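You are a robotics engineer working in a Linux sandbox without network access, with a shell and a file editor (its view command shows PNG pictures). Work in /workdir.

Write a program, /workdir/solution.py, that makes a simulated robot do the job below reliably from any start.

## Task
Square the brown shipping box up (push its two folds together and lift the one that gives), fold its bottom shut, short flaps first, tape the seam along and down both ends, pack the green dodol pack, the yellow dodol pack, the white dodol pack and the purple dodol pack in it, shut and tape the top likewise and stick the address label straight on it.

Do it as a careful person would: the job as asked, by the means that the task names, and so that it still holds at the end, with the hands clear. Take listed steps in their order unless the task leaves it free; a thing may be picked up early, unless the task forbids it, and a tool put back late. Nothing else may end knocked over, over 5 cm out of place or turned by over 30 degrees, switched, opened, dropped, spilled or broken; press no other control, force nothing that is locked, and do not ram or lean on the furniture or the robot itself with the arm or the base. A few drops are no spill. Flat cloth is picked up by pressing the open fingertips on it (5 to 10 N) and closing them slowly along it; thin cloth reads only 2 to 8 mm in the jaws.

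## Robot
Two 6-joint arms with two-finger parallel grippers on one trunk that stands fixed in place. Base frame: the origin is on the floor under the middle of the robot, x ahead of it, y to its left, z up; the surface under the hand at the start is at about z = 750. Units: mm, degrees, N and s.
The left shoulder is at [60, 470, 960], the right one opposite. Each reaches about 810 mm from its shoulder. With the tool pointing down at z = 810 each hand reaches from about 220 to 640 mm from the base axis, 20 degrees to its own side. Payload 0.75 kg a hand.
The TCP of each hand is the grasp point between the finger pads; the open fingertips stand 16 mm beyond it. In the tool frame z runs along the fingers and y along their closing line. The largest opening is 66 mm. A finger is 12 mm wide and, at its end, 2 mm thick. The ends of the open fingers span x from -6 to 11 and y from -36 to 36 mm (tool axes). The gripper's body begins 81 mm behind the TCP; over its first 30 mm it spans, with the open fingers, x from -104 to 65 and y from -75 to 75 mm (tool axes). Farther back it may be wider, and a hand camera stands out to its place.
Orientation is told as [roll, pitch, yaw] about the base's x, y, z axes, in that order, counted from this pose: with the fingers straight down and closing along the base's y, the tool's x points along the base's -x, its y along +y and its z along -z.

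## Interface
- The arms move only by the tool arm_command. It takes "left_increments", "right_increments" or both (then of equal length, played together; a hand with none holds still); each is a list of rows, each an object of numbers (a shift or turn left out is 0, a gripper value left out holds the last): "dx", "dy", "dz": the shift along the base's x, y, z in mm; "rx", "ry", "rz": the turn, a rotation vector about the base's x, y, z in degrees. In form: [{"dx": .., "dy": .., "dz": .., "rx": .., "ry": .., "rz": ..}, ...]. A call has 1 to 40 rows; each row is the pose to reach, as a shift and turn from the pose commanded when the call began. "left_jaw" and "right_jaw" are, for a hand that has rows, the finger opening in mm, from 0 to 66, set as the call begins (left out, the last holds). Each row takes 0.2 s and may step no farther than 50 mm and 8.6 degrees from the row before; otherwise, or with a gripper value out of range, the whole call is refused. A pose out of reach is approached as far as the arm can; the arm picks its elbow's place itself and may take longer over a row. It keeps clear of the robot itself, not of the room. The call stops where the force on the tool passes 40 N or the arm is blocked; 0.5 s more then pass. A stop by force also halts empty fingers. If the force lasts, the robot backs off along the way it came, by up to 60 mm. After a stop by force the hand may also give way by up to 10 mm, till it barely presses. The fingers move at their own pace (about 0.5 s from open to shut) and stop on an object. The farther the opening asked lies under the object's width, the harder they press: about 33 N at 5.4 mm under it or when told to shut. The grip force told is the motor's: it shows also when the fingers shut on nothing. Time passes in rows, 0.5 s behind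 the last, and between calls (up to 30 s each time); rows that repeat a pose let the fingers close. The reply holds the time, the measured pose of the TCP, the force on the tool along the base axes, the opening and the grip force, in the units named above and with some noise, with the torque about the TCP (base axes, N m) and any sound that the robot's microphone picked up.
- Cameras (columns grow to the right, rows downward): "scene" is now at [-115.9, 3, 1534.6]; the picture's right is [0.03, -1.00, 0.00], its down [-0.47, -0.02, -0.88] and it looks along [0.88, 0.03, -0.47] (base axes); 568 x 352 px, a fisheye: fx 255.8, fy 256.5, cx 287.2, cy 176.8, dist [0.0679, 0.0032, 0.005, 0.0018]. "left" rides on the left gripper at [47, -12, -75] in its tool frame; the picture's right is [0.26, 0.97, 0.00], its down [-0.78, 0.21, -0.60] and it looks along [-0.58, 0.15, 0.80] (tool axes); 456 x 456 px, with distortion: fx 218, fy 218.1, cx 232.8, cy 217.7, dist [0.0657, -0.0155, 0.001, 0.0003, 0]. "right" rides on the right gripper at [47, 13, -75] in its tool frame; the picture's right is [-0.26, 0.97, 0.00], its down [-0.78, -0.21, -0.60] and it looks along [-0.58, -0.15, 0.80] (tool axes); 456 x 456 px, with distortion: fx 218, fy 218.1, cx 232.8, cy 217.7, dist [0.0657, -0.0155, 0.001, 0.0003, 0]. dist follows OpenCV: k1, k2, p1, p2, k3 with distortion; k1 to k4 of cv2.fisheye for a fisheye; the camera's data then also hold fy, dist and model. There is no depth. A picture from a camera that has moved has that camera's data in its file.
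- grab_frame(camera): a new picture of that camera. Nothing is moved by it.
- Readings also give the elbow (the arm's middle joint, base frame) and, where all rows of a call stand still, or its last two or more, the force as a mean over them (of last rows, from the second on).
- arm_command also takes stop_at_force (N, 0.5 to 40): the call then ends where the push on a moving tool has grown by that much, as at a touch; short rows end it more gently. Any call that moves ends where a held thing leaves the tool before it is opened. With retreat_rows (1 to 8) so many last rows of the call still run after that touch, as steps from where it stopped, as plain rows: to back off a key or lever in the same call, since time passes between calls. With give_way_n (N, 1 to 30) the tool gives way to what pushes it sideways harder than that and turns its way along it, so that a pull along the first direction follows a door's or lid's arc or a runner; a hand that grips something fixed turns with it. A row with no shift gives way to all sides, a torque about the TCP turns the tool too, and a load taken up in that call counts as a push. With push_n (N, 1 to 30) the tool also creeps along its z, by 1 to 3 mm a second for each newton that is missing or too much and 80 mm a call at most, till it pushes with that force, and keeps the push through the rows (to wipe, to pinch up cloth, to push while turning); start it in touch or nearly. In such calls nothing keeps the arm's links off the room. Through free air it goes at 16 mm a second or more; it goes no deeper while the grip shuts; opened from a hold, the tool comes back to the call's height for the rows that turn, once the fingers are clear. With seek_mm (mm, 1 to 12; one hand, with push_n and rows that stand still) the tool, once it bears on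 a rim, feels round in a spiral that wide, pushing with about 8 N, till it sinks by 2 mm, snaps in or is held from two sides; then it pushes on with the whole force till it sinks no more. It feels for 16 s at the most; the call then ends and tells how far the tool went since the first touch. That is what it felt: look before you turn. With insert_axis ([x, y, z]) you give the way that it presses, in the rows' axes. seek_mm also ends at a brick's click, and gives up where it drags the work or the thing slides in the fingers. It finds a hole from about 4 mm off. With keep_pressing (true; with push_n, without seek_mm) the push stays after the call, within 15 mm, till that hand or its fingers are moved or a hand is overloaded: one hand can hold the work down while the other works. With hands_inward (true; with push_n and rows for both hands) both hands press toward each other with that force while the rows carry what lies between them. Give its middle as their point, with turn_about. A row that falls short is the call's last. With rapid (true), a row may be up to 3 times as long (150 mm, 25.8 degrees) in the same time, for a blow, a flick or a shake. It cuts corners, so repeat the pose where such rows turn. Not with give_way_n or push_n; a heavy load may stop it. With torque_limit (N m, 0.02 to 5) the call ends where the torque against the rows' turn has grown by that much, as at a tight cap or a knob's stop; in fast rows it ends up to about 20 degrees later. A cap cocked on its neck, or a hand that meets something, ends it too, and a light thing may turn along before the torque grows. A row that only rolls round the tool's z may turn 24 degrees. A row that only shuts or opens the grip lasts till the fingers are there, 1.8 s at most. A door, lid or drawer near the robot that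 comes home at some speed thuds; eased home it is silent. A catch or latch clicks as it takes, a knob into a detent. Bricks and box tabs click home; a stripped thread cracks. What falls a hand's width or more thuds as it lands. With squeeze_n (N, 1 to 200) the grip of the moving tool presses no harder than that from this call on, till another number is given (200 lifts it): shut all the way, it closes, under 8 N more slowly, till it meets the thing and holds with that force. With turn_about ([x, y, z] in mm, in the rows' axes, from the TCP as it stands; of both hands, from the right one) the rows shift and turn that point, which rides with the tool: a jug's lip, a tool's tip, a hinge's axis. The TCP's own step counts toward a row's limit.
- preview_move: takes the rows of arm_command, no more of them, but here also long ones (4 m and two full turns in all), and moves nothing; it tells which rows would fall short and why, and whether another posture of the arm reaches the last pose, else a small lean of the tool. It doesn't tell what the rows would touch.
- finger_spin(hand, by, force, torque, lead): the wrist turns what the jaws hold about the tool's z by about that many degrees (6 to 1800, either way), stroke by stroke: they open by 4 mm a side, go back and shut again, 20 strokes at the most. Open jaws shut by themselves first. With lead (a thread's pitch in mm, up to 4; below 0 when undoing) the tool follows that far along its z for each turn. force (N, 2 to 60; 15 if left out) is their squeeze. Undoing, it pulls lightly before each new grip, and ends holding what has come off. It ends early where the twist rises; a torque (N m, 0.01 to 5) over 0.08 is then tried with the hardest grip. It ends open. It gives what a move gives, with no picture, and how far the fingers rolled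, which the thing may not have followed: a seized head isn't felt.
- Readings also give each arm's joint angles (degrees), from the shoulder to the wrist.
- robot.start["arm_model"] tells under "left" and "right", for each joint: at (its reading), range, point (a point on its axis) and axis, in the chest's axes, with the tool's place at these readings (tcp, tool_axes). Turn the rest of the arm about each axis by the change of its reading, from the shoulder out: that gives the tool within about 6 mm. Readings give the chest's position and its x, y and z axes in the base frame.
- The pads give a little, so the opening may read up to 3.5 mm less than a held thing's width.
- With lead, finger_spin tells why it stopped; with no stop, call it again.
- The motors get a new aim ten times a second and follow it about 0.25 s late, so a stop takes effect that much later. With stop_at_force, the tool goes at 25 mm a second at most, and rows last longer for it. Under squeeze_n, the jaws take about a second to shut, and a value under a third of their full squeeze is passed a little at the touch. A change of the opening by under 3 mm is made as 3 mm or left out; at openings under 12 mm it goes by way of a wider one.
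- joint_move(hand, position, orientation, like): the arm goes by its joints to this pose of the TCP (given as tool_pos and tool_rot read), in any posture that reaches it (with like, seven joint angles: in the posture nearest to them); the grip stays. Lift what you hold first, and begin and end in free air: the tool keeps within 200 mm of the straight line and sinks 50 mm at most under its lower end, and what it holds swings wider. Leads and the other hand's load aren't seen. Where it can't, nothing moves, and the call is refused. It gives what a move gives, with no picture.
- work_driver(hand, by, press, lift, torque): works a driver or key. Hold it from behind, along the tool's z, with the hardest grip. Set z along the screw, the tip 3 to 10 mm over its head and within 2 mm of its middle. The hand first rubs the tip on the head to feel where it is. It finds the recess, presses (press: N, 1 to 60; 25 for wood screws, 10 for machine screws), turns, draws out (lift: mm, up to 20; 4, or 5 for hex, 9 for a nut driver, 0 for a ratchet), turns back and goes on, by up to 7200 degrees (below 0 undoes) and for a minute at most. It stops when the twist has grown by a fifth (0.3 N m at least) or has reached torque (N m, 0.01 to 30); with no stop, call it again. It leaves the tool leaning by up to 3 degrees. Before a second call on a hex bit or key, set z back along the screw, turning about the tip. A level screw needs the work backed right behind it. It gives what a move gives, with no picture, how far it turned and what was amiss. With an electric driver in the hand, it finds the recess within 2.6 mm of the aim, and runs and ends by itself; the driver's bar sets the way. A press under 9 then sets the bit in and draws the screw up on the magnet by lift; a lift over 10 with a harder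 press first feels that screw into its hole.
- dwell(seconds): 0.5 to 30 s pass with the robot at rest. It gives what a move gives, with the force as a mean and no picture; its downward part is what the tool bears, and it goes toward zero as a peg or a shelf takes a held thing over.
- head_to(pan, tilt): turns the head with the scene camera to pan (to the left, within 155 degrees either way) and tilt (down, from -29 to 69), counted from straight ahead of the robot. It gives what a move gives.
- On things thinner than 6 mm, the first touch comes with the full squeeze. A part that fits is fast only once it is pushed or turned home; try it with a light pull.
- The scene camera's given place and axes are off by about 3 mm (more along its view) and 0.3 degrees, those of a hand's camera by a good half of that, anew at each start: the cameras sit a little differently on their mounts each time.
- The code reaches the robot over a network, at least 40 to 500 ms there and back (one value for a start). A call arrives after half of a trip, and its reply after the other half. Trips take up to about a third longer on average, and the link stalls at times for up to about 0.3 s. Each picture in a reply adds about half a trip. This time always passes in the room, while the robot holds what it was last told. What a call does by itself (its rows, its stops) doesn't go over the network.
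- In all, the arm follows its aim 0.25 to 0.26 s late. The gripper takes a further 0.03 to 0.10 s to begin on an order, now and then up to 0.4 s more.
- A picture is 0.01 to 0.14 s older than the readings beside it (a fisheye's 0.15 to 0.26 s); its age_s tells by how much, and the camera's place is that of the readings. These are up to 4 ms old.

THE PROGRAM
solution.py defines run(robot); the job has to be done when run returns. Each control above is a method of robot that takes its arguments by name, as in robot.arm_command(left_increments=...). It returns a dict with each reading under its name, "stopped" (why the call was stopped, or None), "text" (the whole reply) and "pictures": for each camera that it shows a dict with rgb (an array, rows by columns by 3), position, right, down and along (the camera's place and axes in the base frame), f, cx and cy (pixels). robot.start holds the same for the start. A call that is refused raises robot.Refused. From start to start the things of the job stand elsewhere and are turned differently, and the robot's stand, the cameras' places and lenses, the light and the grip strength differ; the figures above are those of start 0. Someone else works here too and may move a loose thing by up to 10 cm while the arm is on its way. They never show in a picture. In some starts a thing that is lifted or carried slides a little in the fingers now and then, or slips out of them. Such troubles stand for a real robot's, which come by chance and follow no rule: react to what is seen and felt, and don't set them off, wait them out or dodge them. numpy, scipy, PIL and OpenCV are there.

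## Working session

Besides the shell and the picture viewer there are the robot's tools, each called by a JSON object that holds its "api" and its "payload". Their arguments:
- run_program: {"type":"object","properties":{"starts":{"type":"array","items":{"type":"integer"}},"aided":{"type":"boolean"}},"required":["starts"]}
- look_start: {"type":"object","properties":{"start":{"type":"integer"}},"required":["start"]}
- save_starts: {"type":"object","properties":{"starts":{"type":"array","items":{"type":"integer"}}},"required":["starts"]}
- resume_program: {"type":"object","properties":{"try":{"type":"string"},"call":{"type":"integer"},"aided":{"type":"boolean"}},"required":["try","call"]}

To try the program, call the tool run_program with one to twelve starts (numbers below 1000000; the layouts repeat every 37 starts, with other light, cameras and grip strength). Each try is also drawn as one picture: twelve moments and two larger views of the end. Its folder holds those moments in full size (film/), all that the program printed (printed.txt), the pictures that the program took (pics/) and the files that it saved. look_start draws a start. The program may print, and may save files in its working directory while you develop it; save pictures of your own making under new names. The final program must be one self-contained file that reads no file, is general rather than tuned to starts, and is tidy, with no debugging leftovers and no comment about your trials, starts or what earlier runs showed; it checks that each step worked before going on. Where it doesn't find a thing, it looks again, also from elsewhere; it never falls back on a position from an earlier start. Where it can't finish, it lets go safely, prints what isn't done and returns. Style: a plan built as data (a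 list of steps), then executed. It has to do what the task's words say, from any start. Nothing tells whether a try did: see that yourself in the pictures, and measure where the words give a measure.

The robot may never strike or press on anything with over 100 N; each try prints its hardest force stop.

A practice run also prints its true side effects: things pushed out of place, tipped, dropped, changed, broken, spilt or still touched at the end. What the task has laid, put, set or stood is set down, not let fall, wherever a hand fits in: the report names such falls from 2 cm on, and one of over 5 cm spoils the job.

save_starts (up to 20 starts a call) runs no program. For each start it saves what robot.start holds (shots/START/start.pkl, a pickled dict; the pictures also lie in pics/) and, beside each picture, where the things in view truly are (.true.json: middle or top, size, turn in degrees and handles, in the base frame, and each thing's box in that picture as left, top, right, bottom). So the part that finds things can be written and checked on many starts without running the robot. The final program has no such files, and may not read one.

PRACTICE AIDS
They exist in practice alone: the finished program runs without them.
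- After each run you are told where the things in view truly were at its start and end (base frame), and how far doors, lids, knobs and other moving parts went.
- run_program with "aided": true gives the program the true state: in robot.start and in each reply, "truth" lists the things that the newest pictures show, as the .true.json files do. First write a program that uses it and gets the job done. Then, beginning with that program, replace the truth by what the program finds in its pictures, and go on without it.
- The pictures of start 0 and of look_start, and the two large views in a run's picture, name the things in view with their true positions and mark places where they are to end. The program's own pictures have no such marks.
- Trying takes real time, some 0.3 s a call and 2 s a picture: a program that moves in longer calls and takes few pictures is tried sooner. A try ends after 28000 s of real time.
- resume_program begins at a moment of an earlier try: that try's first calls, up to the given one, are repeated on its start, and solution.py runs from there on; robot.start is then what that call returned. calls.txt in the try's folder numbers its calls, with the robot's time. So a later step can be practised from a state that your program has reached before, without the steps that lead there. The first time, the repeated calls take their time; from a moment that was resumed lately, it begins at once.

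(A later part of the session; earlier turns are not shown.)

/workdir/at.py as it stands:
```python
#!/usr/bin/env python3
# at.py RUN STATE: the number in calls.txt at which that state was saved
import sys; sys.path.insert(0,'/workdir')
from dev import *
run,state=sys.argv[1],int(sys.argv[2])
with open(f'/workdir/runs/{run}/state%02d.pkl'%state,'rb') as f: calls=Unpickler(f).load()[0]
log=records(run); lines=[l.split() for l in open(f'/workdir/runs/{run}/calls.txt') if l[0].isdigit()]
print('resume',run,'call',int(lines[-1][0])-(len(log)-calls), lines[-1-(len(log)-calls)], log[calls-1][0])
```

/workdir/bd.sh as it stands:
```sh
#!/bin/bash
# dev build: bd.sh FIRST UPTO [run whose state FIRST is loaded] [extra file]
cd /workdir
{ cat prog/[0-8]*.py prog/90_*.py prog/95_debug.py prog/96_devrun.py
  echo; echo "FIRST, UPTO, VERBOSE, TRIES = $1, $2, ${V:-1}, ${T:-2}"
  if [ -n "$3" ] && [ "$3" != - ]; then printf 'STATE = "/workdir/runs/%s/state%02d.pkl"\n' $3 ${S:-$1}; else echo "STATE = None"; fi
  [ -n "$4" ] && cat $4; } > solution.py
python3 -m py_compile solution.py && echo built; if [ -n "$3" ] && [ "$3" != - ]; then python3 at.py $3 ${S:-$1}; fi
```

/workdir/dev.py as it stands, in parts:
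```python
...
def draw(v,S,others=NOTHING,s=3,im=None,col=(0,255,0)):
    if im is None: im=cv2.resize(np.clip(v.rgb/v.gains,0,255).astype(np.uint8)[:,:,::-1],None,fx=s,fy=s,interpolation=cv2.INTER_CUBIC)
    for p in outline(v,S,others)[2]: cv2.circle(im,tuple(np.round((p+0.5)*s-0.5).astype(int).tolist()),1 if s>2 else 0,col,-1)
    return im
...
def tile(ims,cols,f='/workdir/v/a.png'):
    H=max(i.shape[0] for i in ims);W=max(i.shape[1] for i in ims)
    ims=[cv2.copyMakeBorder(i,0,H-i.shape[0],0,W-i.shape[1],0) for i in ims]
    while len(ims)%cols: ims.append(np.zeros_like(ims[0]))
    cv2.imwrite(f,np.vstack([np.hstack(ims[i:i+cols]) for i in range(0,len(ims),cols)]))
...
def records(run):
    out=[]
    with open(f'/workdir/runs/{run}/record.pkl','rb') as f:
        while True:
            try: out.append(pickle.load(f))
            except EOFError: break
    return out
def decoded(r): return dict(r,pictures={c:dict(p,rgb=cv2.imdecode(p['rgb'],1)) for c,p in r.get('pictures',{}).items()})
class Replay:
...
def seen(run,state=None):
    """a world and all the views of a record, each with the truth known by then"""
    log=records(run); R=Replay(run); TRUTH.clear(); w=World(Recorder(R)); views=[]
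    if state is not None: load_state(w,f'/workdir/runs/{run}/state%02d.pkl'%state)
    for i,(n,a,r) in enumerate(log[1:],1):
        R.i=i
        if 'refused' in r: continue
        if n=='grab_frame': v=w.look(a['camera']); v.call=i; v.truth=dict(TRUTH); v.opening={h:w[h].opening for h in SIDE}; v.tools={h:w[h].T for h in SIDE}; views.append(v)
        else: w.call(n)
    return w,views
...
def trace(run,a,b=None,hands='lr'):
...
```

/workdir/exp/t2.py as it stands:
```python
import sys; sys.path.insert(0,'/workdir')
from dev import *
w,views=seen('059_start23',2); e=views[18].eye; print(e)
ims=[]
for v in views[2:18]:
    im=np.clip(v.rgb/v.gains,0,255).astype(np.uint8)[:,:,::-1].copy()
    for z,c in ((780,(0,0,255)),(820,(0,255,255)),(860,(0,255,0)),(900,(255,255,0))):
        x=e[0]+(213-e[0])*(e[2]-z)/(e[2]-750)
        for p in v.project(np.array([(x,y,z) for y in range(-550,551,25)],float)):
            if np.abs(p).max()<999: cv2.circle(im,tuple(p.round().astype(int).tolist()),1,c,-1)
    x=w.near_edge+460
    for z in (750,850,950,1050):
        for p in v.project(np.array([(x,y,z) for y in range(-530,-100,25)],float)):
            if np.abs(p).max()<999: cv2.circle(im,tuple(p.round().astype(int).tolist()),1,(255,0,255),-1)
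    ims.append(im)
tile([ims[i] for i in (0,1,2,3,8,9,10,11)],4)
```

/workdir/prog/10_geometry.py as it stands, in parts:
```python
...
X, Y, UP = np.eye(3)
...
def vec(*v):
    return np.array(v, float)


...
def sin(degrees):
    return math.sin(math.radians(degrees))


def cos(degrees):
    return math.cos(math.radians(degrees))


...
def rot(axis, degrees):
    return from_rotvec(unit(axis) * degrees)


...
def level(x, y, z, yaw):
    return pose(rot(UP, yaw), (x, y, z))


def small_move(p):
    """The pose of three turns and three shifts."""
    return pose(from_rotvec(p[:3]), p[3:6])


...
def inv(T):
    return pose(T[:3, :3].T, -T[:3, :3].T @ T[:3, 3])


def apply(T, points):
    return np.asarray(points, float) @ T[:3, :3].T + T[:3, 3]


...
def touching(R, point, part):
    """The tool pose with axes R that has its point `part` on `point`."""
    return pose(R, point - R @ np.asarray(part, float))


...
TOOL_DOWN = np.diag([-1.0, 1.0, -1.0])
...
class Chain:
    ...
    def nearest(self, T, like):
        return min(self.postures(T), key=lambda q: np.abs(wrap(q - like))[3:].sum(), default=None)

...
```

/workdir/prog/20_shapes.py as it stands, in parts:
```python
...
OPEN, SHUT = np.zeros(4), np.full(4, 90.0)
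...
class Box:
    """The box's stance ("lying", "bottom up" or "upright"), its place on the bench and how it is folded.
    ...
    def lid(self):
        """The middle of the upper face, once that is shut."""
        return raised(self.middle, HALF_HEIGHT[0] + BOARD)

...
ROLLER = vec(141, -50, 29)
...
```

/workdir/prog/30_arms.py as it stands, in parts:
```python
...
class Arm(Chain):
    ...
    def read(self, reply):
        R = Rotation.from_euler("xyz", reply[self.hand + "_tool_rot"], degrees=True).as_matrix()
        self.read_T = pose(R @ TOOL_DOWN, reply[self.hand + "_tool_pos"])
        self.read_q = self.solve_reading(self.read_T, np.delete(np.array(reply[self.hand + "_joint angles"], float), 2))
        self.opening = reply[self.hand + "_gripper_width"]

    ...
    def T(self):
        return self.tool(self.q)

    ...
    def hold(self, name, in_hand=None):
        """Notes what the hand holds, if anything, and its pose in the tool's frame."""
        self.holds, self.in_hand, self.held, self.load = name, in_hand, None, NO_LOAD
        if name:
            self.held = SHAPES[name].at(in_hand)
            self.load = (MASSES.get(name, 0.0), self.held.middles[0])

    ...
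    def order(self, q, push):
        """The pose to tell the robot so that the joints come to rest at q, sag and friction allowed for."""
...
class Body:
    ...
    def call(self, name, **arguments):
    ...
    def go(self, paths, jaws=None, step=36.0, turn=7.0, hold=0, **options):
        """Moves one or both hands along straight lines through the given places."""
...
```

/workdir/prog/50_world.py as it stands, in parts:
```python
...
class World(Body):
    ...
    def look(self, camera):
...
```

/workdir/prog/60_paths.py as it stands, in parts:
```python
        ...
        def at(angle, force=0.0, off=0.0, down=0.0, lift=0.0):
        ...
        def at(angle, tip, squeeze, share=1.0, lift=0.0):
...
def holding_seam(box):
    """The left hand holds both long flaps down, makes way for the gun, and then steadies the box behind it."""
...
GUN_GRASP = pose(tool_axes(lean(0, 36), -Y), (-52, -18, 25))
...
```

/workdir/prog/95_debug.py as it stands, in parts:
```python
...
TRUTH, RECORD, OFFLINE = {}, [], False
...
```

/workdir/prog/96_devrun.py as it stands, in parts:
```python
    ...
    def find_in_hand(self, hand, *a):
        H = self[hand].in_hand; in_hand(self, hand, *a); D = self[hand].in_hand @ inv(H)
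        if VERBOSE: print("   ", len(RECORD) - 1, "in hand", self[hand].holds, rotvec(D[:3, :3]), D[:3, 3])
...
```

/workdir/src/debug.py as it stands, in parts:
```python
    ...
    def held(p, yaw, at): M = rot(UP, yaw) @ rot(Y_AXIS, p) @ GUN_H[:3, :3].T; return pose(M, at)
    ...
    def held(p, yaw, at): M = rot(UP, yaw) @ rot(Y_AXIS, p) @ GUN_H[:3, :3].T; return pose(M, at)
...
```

```bash
cd /workdir; python3 - <<'EOF'
from dev import *
trace('072_start20',34,60)
log=records('072_start20'); print([(i,x[1]['camera']) for i,x in enumerate(log) if x[0]=='grab_frame' and i>50])
ims=[]
for i in (58,63,64,75,78,36):
    n,g,r=log[i]
    if n!='grab_frame': continue
    c=g['camera']; im=cv2.imdecode(r['pictures'][c]['rgb'],1)[:,:,::-1]
    im=cv2.resize(np.ascontiguousarray(im[60:260,150:370]),None,fx=2.3,fy=2.3,interpolation=cv2.INTER_CUBIC) if c=='scene' else np.ascontiguousarray(im[::-1,::-1])
    cv2.putText(im,'%d %s'%(i,c),(4,16),0,0.55,(0,0,255),2); ims.append(im)
tile(ims,3)
EOF
```

```text
34 pic scene
35 arm_c t675 l [362 -22 939] F[-3  5 12] j66.0 | r [ 488 -241 1160] F[15  3  2] j21.6
36 pic scene
37 pic right
38 arm_c t679 l [362 -22 939] F[-2  4 12] j66.0 | r [ 536 -127 1076] F[18 10  0] j21.6
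39 arm_c t687 l [362 -22 939] F[-1  3 12] j66.0 | r [ 482 -101 1141] F[15  8  8] j21.6 heard: rip, rip, rip
40 arm_c t691 l [362 -22 939] F[-2  3 11] j66.0 | r [ 405  -66 1143] F[10 10  7] j21.6 heard: rip, rip, rip
41 arm_c t695 l [422  34 982] F[-10   8  -2] j66.0 | r [ 404  -66 1143] F[7 5 1] j21.6
42 arm_c t704 l [423  34 983] F[-5  4  1] j66.0 | r [ 225   18 1113] F[ 1 -9 -1] j21.9 heard: rip, rip, rip, rip, rip
43 arm_c t706 l [423  34 983] F[-4  3  0] j66.0 | r [ 192   33 1102] F[  2 -11  -2] j21.9 heard: rip
44 arm_c t712 l [418 -54 938] F[-2  2 14] j66.0 | r [ 191   34 1102] F[ 2 -8 -1] j21.9
45 arm_c t720 l [418 -54 937] F[ 0  1 15] j66.0 | r [ 145   60 1019] F[-6 17 -6] j22.1 heard: rip
46 arm_c t726 l [418 -55 937] F[ 0  1 16] j66.0 | r [ 157   50 1057] F[  2 -12  -6] j22.3 heard: snap
47 arm_c t730 l [418 -55 937] F[-2  1 16] j66.0 | r [ 127 -113 1189] F[ 0 10  1] j22.1
48 arm_c t733 l [ 420  -54 1013] F[-1  0 -7] j66.0 | r [ 127 -114 1189] F[0 9 1] j22.1
49 arm_c t742 l [ 420  -55 1019] F[ 3 -3 -3] j66.0 | r [ 410 -468 1128] F[0 0 1] j21.9
50 arm_c t749 l [ 420  -55 1022] F[ 4 -4 -2] j66.0 | r [ 448 -409  854] F[1 0 2] j21.9
51 arm_c t751 l [ 420  -55 1022] F[ 5 -4 -2] j66.0 | r [ 448 -409  805] F[ 1 -1  3] j21.9
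52 arm_c t753 l [ 420  -55 1023] F[ 4 -4 -1] j66.0 | r [ 450 -408  780] F[-5  0  5] j21.9
53 arm_c t754 l [ 420  -55 1023] F[ 4 -4 -1] j66.0 | r [ 451 -409  781] F[-5  0  6] j45.8
54 arm_c t756 l [ 420  -55 1024] F[ 5 -4 -2] j66.0 | r [ 448 -409  856] F[ 3 -1 -9] j45.8
55 pic right
56 arm_c t765 l [ 357  526 1172] F[9 0 6] j66.0 | r [ 449 -410  858] F[ 2  0 -6] j45.8
57 arm_c t773 l [ 355  527 1172] F[4 0 2] j66.0 | r [ 370 -524 1178] F[ 2  0 -6] j45.8
58 pic scene
59 arm_c t782 l [313 107 970] F[2 1 3] j66.0 | r [ 369 -524 1180] F[ 5  0 -1] j45.8
[(55, 'right'), (58, 'scene'), (63, 'left'), (64, 'right'), (65, 'scene'), (75, 'scene'), (78, 'right'), (79, 'scene'), (87, 'scene'), (92, 'left'), (93, 'right'), (94, 'scene'), (101, 'scene')]
```

View /workdir/v/a.png

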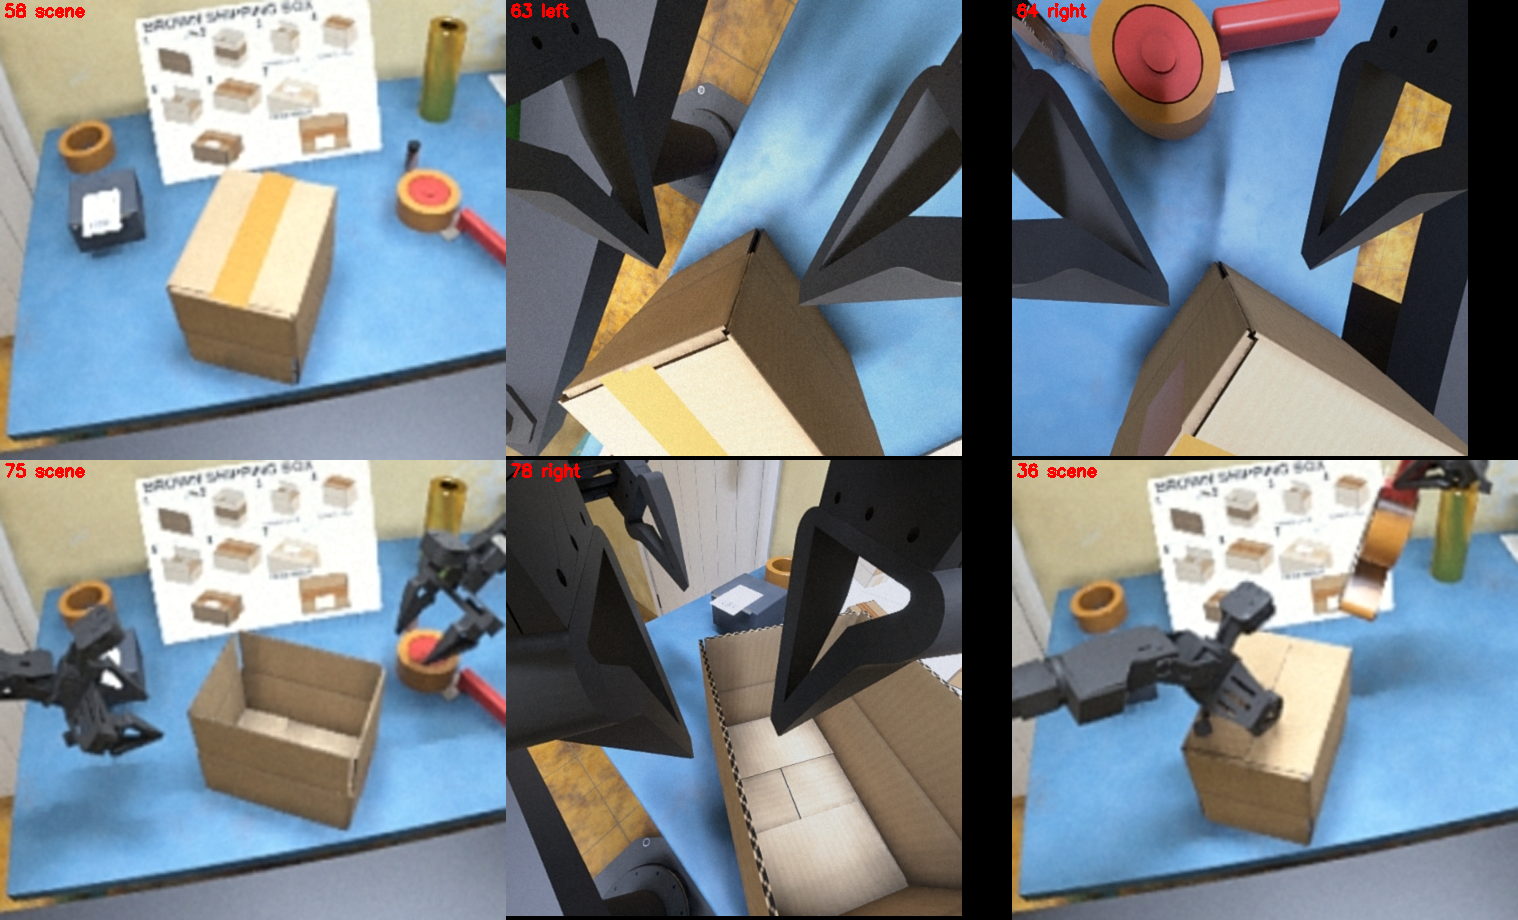

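```bash
cd /workdir; python3 - <<'EOF'
from dev import *
run='072_start20'; log=records(run)
w,views=seen(run,7); V={v.call:v for v in views}
for i in (29,30,31,36,37,55):
    for x in log[i][2].get('truth',[]):
        if 'gun' in x['name']: print(i,x)
w.box=Box('bottom up',level(379,-46,750,-25),91,SHUT)
a=w['right']; a.read(log[35][2]); w['left'].read(log[35][2]); a.hold('gun',inv(GUN_GRASP))
w.find_in_hand('right',V[36],V[37]); H=a.in_hand; print((a.T@H).round(2))
for i in range(38,48):
    a.read(log[i][2]); G=inv(w.box.lid)@a.T@H; print(i,'roller',apply(G,ROLLER),'blade',apply(G,(129.5,-26,29)),'hub',apply(G,(35.5,8,29)),'axis',G[:3,2].round(2))
a.read(log[35][2]); S=a.held.at(a.T)
tile([draw(V[36],S,s=3)[100:600,600:1100],draw(V[37],S,s=2)[::-1,::-1].copy()[200:900]],2)
EOF
grep -n -B3 -A25 "near" exp/e45.py | head -80
```

```text
29 {'name': 'red tape gun', 'centre': [496.0, -370.0, 779.0], 'size': [307.0, 125.0, 58.0], 'yaw': 23.0, 'tilt': 0, 'foot_top_z': [750.0, 808.0], 'handles': [[417.0, -423.0, 779.0]]}
30 {'name': 'red tape gun', 'centre': [496.0, -370.0, 779.0], 'size': [307.0, 125.0, 58.0], 'yaw': 23.0, 'tilt': 0, 'foot_top_z': [750.0, 808.0], 'handles': [[417.0, -423.0, 779.0]]}
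31 {'name': 'red tape gun', 'centre': [496.0, -370.0, 779.0], 'size': [307.0, 125.0, 58.0], 'yaw': 23.0, 'tilt': 0, 'foot_top_z': [750.0, 808.0], 'handles': [[417.0, -423.0, 779.0]]}
36 {'name': 'red tape gun', 'centre': [507.0, -241.0, 1105.0], 'size': [307.0, 125.0, 58.0], 'yaw': 66.0, 'tilt': 105, 'foot_top_z': [949.0, 1261.0], 'handles': [[481.0, -256.0, 1196.0]]}
37 {'name': 'red tape gun', 'centre': [507.0, -241.0, 1105.0], 'size': [307.0, 125.0, 58.0], 'yaw': 66.0, 'tilt': 105, 'foot_top_z': [949.0, 1261.0], 'handles': [[481.0, -256.0, 1196.0]]}
55 {'name': 'red tape gun', 'centre': [499.0, -375.0, 779.0], 'size': [307.0, 125.0, 58.0], 'yaw': 24.0, 'tilt': 0, 'foot_top_z': [750.0, 808.0], 'handles': [[420.0, -428.0, 779.0]]}
[[   0.1    0.9   -0.4  523.6]
 [   0.2   -0.4   -0.9 -207.3]
 [  -1.     0.    -0.2 1107.9]
 [   0.     0.     0.     1. ]]
38 roller [144.2  -3.  -54.3] blade [168.2  -2.9 -42.9] hub [202.5  -1.9  51. ] axis [-0. -1.  0.]
39 roller [92.9 -1.4  8.7] blade [116.5  -1.5  21.1] hub [146.9  -1.1 116.3] axis [-0. -1.  0.]
40 roller [35.9 -0.2  9.5] blade [57.6 -0.4 25. ] hub [ 74.9  -0.6 123.4] axis [-0. -1. -0.]
41 roller [34.5 -0.4  9.4] blade [56.2 -0.5 24.9] hub [ 73.6  -0.7 123.3] axis [-0. -1. -0.]
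42 roller [-57.   -1.1   9.3] blade [-46.4  -0.9  33.8] hub [-82.4  -0.2 127. ] axis [ 0. -1.  0.]
43 roller [-78.9  -1.8   8.8] blade [-70.5  -1.5  34.1] hub [-114.8   -0.5  123.8] axis [-0. -1.  0.]
44 roller [-80.3  -1.9   9. ] blade [-71.9  -1.8  34.3] hub [-116.    -0.8  124. ] axis [-0. -1.  0.]
45 roller [-113.2    1.3  -57.8] blade [-108.     0.8  -31.7] hub [-162.7    1.6   51.9] axis [-0. -1. -0.]
46 roller [-151.8    0.5  -57.3] blade [-138.6    0.4  -34.2] hub [-164.     0.3   62.5] axis [-0. -1. -0.]
47 roller [-161.9 -159.8   58.6] blade [-143.2 -159.9   77.5] hub [-142.8 -160.   177.4] axis [-0. -1. -0.]
```

View /workdir/v/a.png

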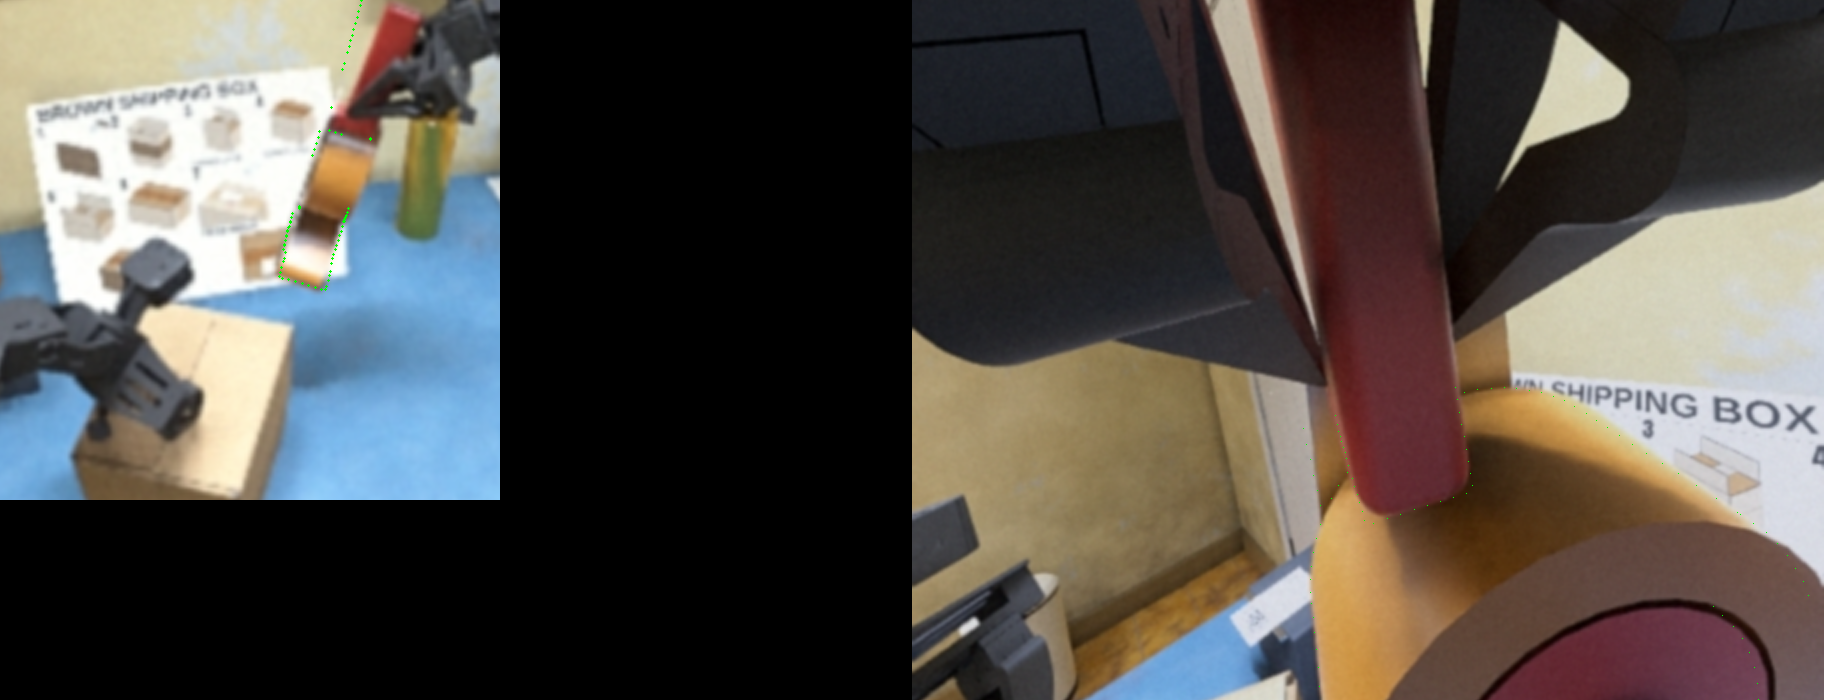

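```bash
cd /workdir; cat exp/e45.py | cut -c1-220; echo ------; grep -v "^ *$" runs/055_start26/printed.txt | cut -c1-210 | tail -32
```

```text
def run(robot):
    b = begin(robot, sync=False)
    R, L = b["right"], b["left"]
    R.load = (0.4, vec(50, 0, 45))
    r = snap(b, "scene", "s0").reply
    S = station(quiet_box(b, "held")[0], 851.5)
    L.tip = vec(11, 0, 16)
    b.swing("left", (finger(S, "left", -11, 31, 0, 35, 62, 0, 1), -26 * UP), L.q)
    quiet_box(b, "pressed")
    H = gun_in_hand(b, GUN_H, r)
    R.tip = apply(H, ROLLER)
    b.swing("right", R.T, R.q)
    at = lambda *a, **k: roller_at(S, H, *a, **k)
    def measure():
        if DRY or "red tape gun" not in truth(b.reply): return H
        with contextlib.redirect_stdout(io.StringIO()): return gun_in_hand(b, H, b.reply)
    def step(*poses, **kw):
        if b.move("right", *poses, **dict(dict(step=5, turn=3), **kw)): raise Failed("stop")
        G = inv(S) @ R.T @ measure()
        print(apply(G, ROLLER).round().astype(int).tolist(), "t%.0f" % math.degrees(math.atan2(G[0, 0], -G[2, 0])), R.opening, "".join(heard(b))[7:], end=" | ")
    b.move("right", at(150, 40, 0, -130), at(150, -20, 0, 0), at(145, -52), turn=5); b.settle("right")
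    snap(b, "scene"); H = measure()
    step(at(130, -52), at(123.5, -52), at(123.5, -52, f=(-3, 0)), hold=2)
    for z in (-44, -36, -28, -20, -10): step(at(123.5, z, f=(-3, 0)))
    step(at(123.5, -2, f=(-2, 0))); step(at(125, 8), at(122, 20), at(103, 20)); H = measure()
    step(at(103, 10), at(103, 10, f=(0, -8)), hold=2)
    for x in (90, 75, 55, 35): step(at(x, 10, (100 - x) / 6.5, f=(0, -8)))
    print(); snap(b, "scene", "a")
    b.move("left", finger(S, "left", -11, 31, 0, 35, 62, 0, 1), finger(S, "left", -11, 31, 15, 35, 62, 0, 1), finger(S, "left", 10, 90, 40, 50, 30), step=12)
    for x, t in ((10, 18), (-15, 27), (-40, 36)): step(at(x, 10, t, f=(0, -9)))
    H = measure()
    S = station(quiet_box(b, "mid")[0], 851.5)
    for x, t in ((-60, 42), (-80, 46)): step(at(x, 10, t, f=(0, -9)))
    hold = lambda z: finger(S, "left", 45, 8, z, 50, 25)
    b.move("left", hold(25), hold(0), (hold(0), -20 * UP), step=8)
    for x, t in ((-92, 48), (-104, 50), (-113, 52)): step(at(x, 10, t, f=(0, -9)))
    for a, f in ((30, 6), (60, 4), (90, 3)):
        c, s = math.cos(math.radians(a)), math.sin(math.radians(a))
        step(at(-113.5 - 10 * s, 10 * c, 55, f=(f * s, -f * c)), step=3)
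    for z in (-8, -16, -26, -36, -46, -56): step(at(-123.5, z, 57, f=(3.5, 0)))
    print(); snap(b, "scene", "b")
    step(at(-124, -56, 45, f=(3, 0))); step(at(-126, -56, 35, f=(3, 0)))
    step(at(-150, -56, 35)); step(at(-160, 20, 20, -30), at(-160, 60, 20, -160), step=15)
    b.move("left", hold(30), shifted(hold(100), (-30, 130, 0)))
    print(); quiet_box(b, "end")
------
held t1048 box [424. -49. 800.] yaw -35.4 tilt 0.0 btf=87 ftf=87 ltf=89 rtf=89
pressed t1051 box [424. -49. 800.] yaw -35.4 tilt 0.0 btf=90 ftf=90 ltf=89 rtf=89
in hand [-9.1 13.2 -2.2 -1.7 -0.2  0.7] 0.3
[124, -1, -54] t2 21.7 rip | [123, 2, -45] t2 21.7  | [125, 2, -38] t3 21.7  | [125, 1, -29] t3 21.7  | [125, 3, -21] t3 21.7  | [126, 3, -11] t3 21.7 snap, rip | [121, 3, 0] t2 21.7  | [107, -4, 16] t1 21.7  |
[10, 1, 11] t18 21.7 rip | [-12, -1, 10] t27 21.7 rip | [-39, 1, 10] t37 21.7 rip, rip | mid t1095 box [424. -49. 800.] yaw -35.4 tilt 0.0 btf=90 ftf=90 ltf=90 rtf=90
[-58, 0, 10] t42 21.7 rip | [-79, -3, 9] t46 21.7 rip | [-91, -2, 9] t48 21.7  | [-100, -3, 10] t51 21.7 rip | [-121, -3, 3] t51 21.7  | [-126, -4, -13] t49 22.0  | [-127, -3, -14] t49 22.0  | [-126, -2, -12] t
[-128, -6, -65] t40 22.0 snap, rip, snap | [-136, -4, -59] t29 22.0  | [-167, -6, -65] t30 22.0  | [-175, -159, 57] t16 22.0  | 
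end t1139 box [423.9 -48.9 800. ] yaw -35.4 tilt 0.0 btf=90 ftf=90 ltf=90 rtf=90
```

```bash
cd /workdir; cat exp/e28.py | cut -c1-200 | tail -32; echo ------; grep -v "^ *$" runs/035_start26/printed.txt | cut -c1-210 | tail -22
```

```text
def run(robot):
    b = begin(robot, sync=False)
    R, L = b["right"], b["left"]
    R.load = (0.4, vec(50, 0, 45))
    r = snap(b, "scene", "s0").reply; B = boxpose(r); boxtruth(r)
    S = station(B)
    H = gun_in_hand(b, GUN_H, r)
    R.tip = apply(H, ROLLER)
    at = lambda *a, **k: roller_at(S, H, *a, **k)
    b.swing("right", at(30, 10, 10, f=(0, -6)), R.q)
    def step(tag, *poses, **kw):
        b.move("right", *poses, **dict(dict(step=6, turn=3, hold=2), **kw))
        h = heard(b); r = snap(b, "scene", tag).reply; gun_report(b, tag, r, S, H, h)
    L.tip = vec(11, 0, 16)
    b.swing("left", finger(S, "left", -11, 31, 3, 35, 62, 0, 1), L.q)
    b.move("left", finger(S, "left", -11, 31, 15, 35, 62, 0, 1), finger(S, "left", 10, 90, 40, 50, 30), step=12)
    step("free", at(-30, 10, 30, f=(0, -6)), at(-80, 10, 50, f=(0, -6)))
    if not DRY: S = station(boxpose(snap(b, "scene").reply))
    hold = lambda z: finger(S, "left", 45, 8, z, 50, 25)
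    b.move("left", hold(25), hold(0), (hold(0), -16 * UP), step=8)
    step("top2", at(-112, 10, 52, f=(0, -6)))
    step("edge2", at(-118, 8, 52, f=(0, -4)), at(-127, 0, 54, f=(0, -1)), at(-127, -5, 55))
    step("touch", at(-123.5, -6, 55), at(-123.5, -8, 55, f=(2, 0)))
    step("wall", at(-123.5, -25, 55, f=(2, 0)))
    step("wall2", at(-123.5, -25, 55, f=(4, 0)), at(-123.5, -42, 55, f=(4, 0)))
    step("wall3", at(-123.5, -42, 55, f=(6, 0)), at(-123.5, -60, 55, f=(6, 0)))
    step("t40", at(-124, -60, 40, f=(3, 0)))
    step("t30", at(-128, -60, 30, f=(3, 0)))
    step("away", at(-175, -60, 30), at(-175, 20, 20, -160))
------
box at [397.9 -54.6 879. ] x [0.92, -0.39, -0.0] z [-0.0, -0.0, -1.0] n 8 err 0.3
 box [430.0, 21.0, 879.0] yaw 157.0 tilt 90 bbf=90 fbf=90 rbf=94 bw=89 rw=90 rtf=0 btf=1
in hand [-2.1 10.8  0.5  2.  -0.3  0.8] 0.2
free roller [-83.4  -0.1   9.9] kin [-81.2  -0.5   7.2] tilt 50 skew -0 box [0. 0.] -0.0 ['heard: rip'] dq [ 0.2 -0.4 -0.8 -0.3  0.   0.9]
box at [398.  -54.6 879. ] x [0.92, -0.39, -0.0] z [-0.0, -0.0, -1.0] n 6 err 0.3
top2 roller [-120.5   -1.2    2.6] kin [-118.2   -1.5    0.8] tilt 51 skew -0 box [-0. -0.] 0.0 [] dq [ 0.1 -0.6 -0.8 -1.   0.2 -0.1]
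edge2 roller [-132.2   -1.5   -7.2] kin [-129.1   -0.4   -7.8] tilt 54 skew -0 box [-0. -0.] 0.0 [] dq [ 0.2 -0.3 -0.5 -1.3  0.6 -0.8]
touch roller [-127.2   -1.7  -14.6] kin [-121.7   -1.5  -13.7] tilt 54 skew -1 box [-0. -0.] 0.0 ['heard: rip'] dq [-0.6 -1.1 -0.1 -1.5  0.2 -1.6]
wall roller [-126.3   -1.   -31.2] kin [-121.6   -1.6  -30.4] tilt 54 skew -0 box [-0. -0.] 0.0 [] dq [-0.5 -0.4 -0.1 -1.7  0.2 -1.3]
wall2 roller [-126.2    0.5  -51.9] kin [-117.4   -0.2  -47.1] tilt 52 skew -2 box [-0. -0.] 0.0 ['heard: rip'] dq [-1.  -0.5  0.1 -1.6  0.5 -1.9]
wall3 roller [-125.1   -2.   -78.2] kin [-107.4   -2.   -64.8] tilt 48 skew -4 box [-0. -0.] 0.0 [] dq [-1.  -0.3 -0.3 -1.4  0.6 -2.7]
t40 roller [-133.4    0.5  -68.8] kin [-114.7   -1.1  -60.3] tilt 35 skew -3 box [-0. -0.] 0.0 [] dq [-0.8 -2.7 -0.1 -0.5  0.  -1.7]
t30 roller [-145.2    2.   -64.4] kin [-124.1   -0.2  -58.4] tilt 24 skew -3 box [-0. -0.] 0.0 [] dq [-1.1 -2.2 -0.2 -0.4  0.  -2.4]
away roller [-184.8 -153.7   14.4] kin [-176.2 -163.1   14.9] tilt 18 skew 0 box [-0. -0.] 0.0 [] dq [-0.2 -1.8 -0.4 -0.1 -0.  -1.1]
```

```bash
cd /workdir; grep "^\[-58" runs/055_start26/printed.txt | tr '|' '\n' | tail -n +4 | tr '\n' '|'; echo; cat > exp/t1.py <<'EOF'
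def resync(world, box, left_place, right_push, H=None):
    """after a resume in mid-step"""
    world.box = box
    L, R = world["left"], world["right"]
    R.hold("gun", small_move(vec(0.1, -10.7, -0.7, 0, -1, 9)) @ inv(GUN_GRASP)); R.tip = apply(R.in_hand, ROLLER); L.tip = vec(11, 0, 16)
    for arm, (T, push) in ((L, left_place), (R, right_push(R.in_hand))):
        q = arm.nearest(T, arm.q); arm.aim_q = arm.q; arm.told = arm.order(q, push)
        angles = Rotation.from_matrix(arm.told[:3, :3] @ TOOL_DOWN).as_euler("xyz", degrees=True)
        world.call("joint_move", hand=arm.hand, position=arm.told[:3, 3].tolist(), orientation=angles.tolist(), like=np.insert(q, 2, 0).tolist())

def roller_at(box, gun, x, z, tilt, push=(0, 0), y=0):
    R = rot(Y, -tilt) @ np.column_stack([-UP, X, -Y])
    return box.lid @ touching(R, (x, y, z), ROLLER) @ inv(gun), box.lid[:3, :3] @ vec(push[0], 0, push[1])

def tell(world):
    R = world["right"]; G = inv(world.box.lid) @ R.T @ R.in_hand
    print(apply(G, ROLLER).round().astype(int).tolist(), R.opening, " ".join(s[7:] for s in world.sounds), end=" | "); world.sounds.clear()
EOF
cat exp/t1.py > exp/t2.py; cat >> exp/t2.py <<'EOF'
def before(world):
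    box = Box("bottom up", level(379, -46, 750, -25), 91, SHUT)
    resync(world, box, holding_seam(box)["steady"][-1], lambda H: roller_at(box, H, -80, 10, 46, (0, -9)))
    R = world["right"]; at = functools.partial(roller_at, box, R.in_hand)
    def step(*p, **k): world.go({"right": list(p)}, **dict(dict(step=4, turn=3), **k)); tell(world)
    for x, t in ((-92, 48), (-104, 50), (-113, 52)): step(at(x, 10, t, (0, -9)))
    for a, f in ((30, 6), (60, 4), (90, 3)): step(at(-113.5 - 10 * sin(a), 10 * cos(a), 55, (f * sin(a), -f * cos(a))))
    for z in (-8, -16, -24, -32, -40, -48, -56): step(at(-123.5, z, 57, (3.5, 0)))
    world.look("scene"); world.look("right"); print(TRUTH.get("red tape gun")); world.find_in_hand("right", world.look("scene"), world.look("right")); tell(world)
    step(at(-123.5, -56, 45, (3, 0))); step(at(-125.5, -56, 35, (3, 0))); step(at(-150, -56, 35)); step(at(-160, 20, 20, y=-30), at(-160, 60, 20, y=-160), step=15)
    world.look("scene")
EOF
S=7 ./bd.sh 7 7 072_start20 exp/t2.py; sed -n '211,214p' runs/072_start20/calls.txt | cut -c1-100
```

```text
 [-100, -3, 10] t51 21.7 rip | [-121, -3, 3] t51 21.7  | [-126, -4, -13] t49 22.0  | [-127, -3, -14] t49 22.0  | [-126, -2, -12] t49 22.0  | [-127, -2, -20] t51 22.0  | [-126, -5, -31] t52 22.0 rip | [-127, -6, -40] t51 22.0  | [-127, -6, -51] t51 22.0  | [-127, -6, -61] t51 22.0  | [-126, -7, -71] t51 22.0  | |
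built
resume 072_start20 call 226 ['226', '772.9', 's', 'grab_frame'] grab_frame
211 706.3 s arm_command
212 711.5 s arm_command
213 720.2 s arm_command
214 725.6 s arm_command
```

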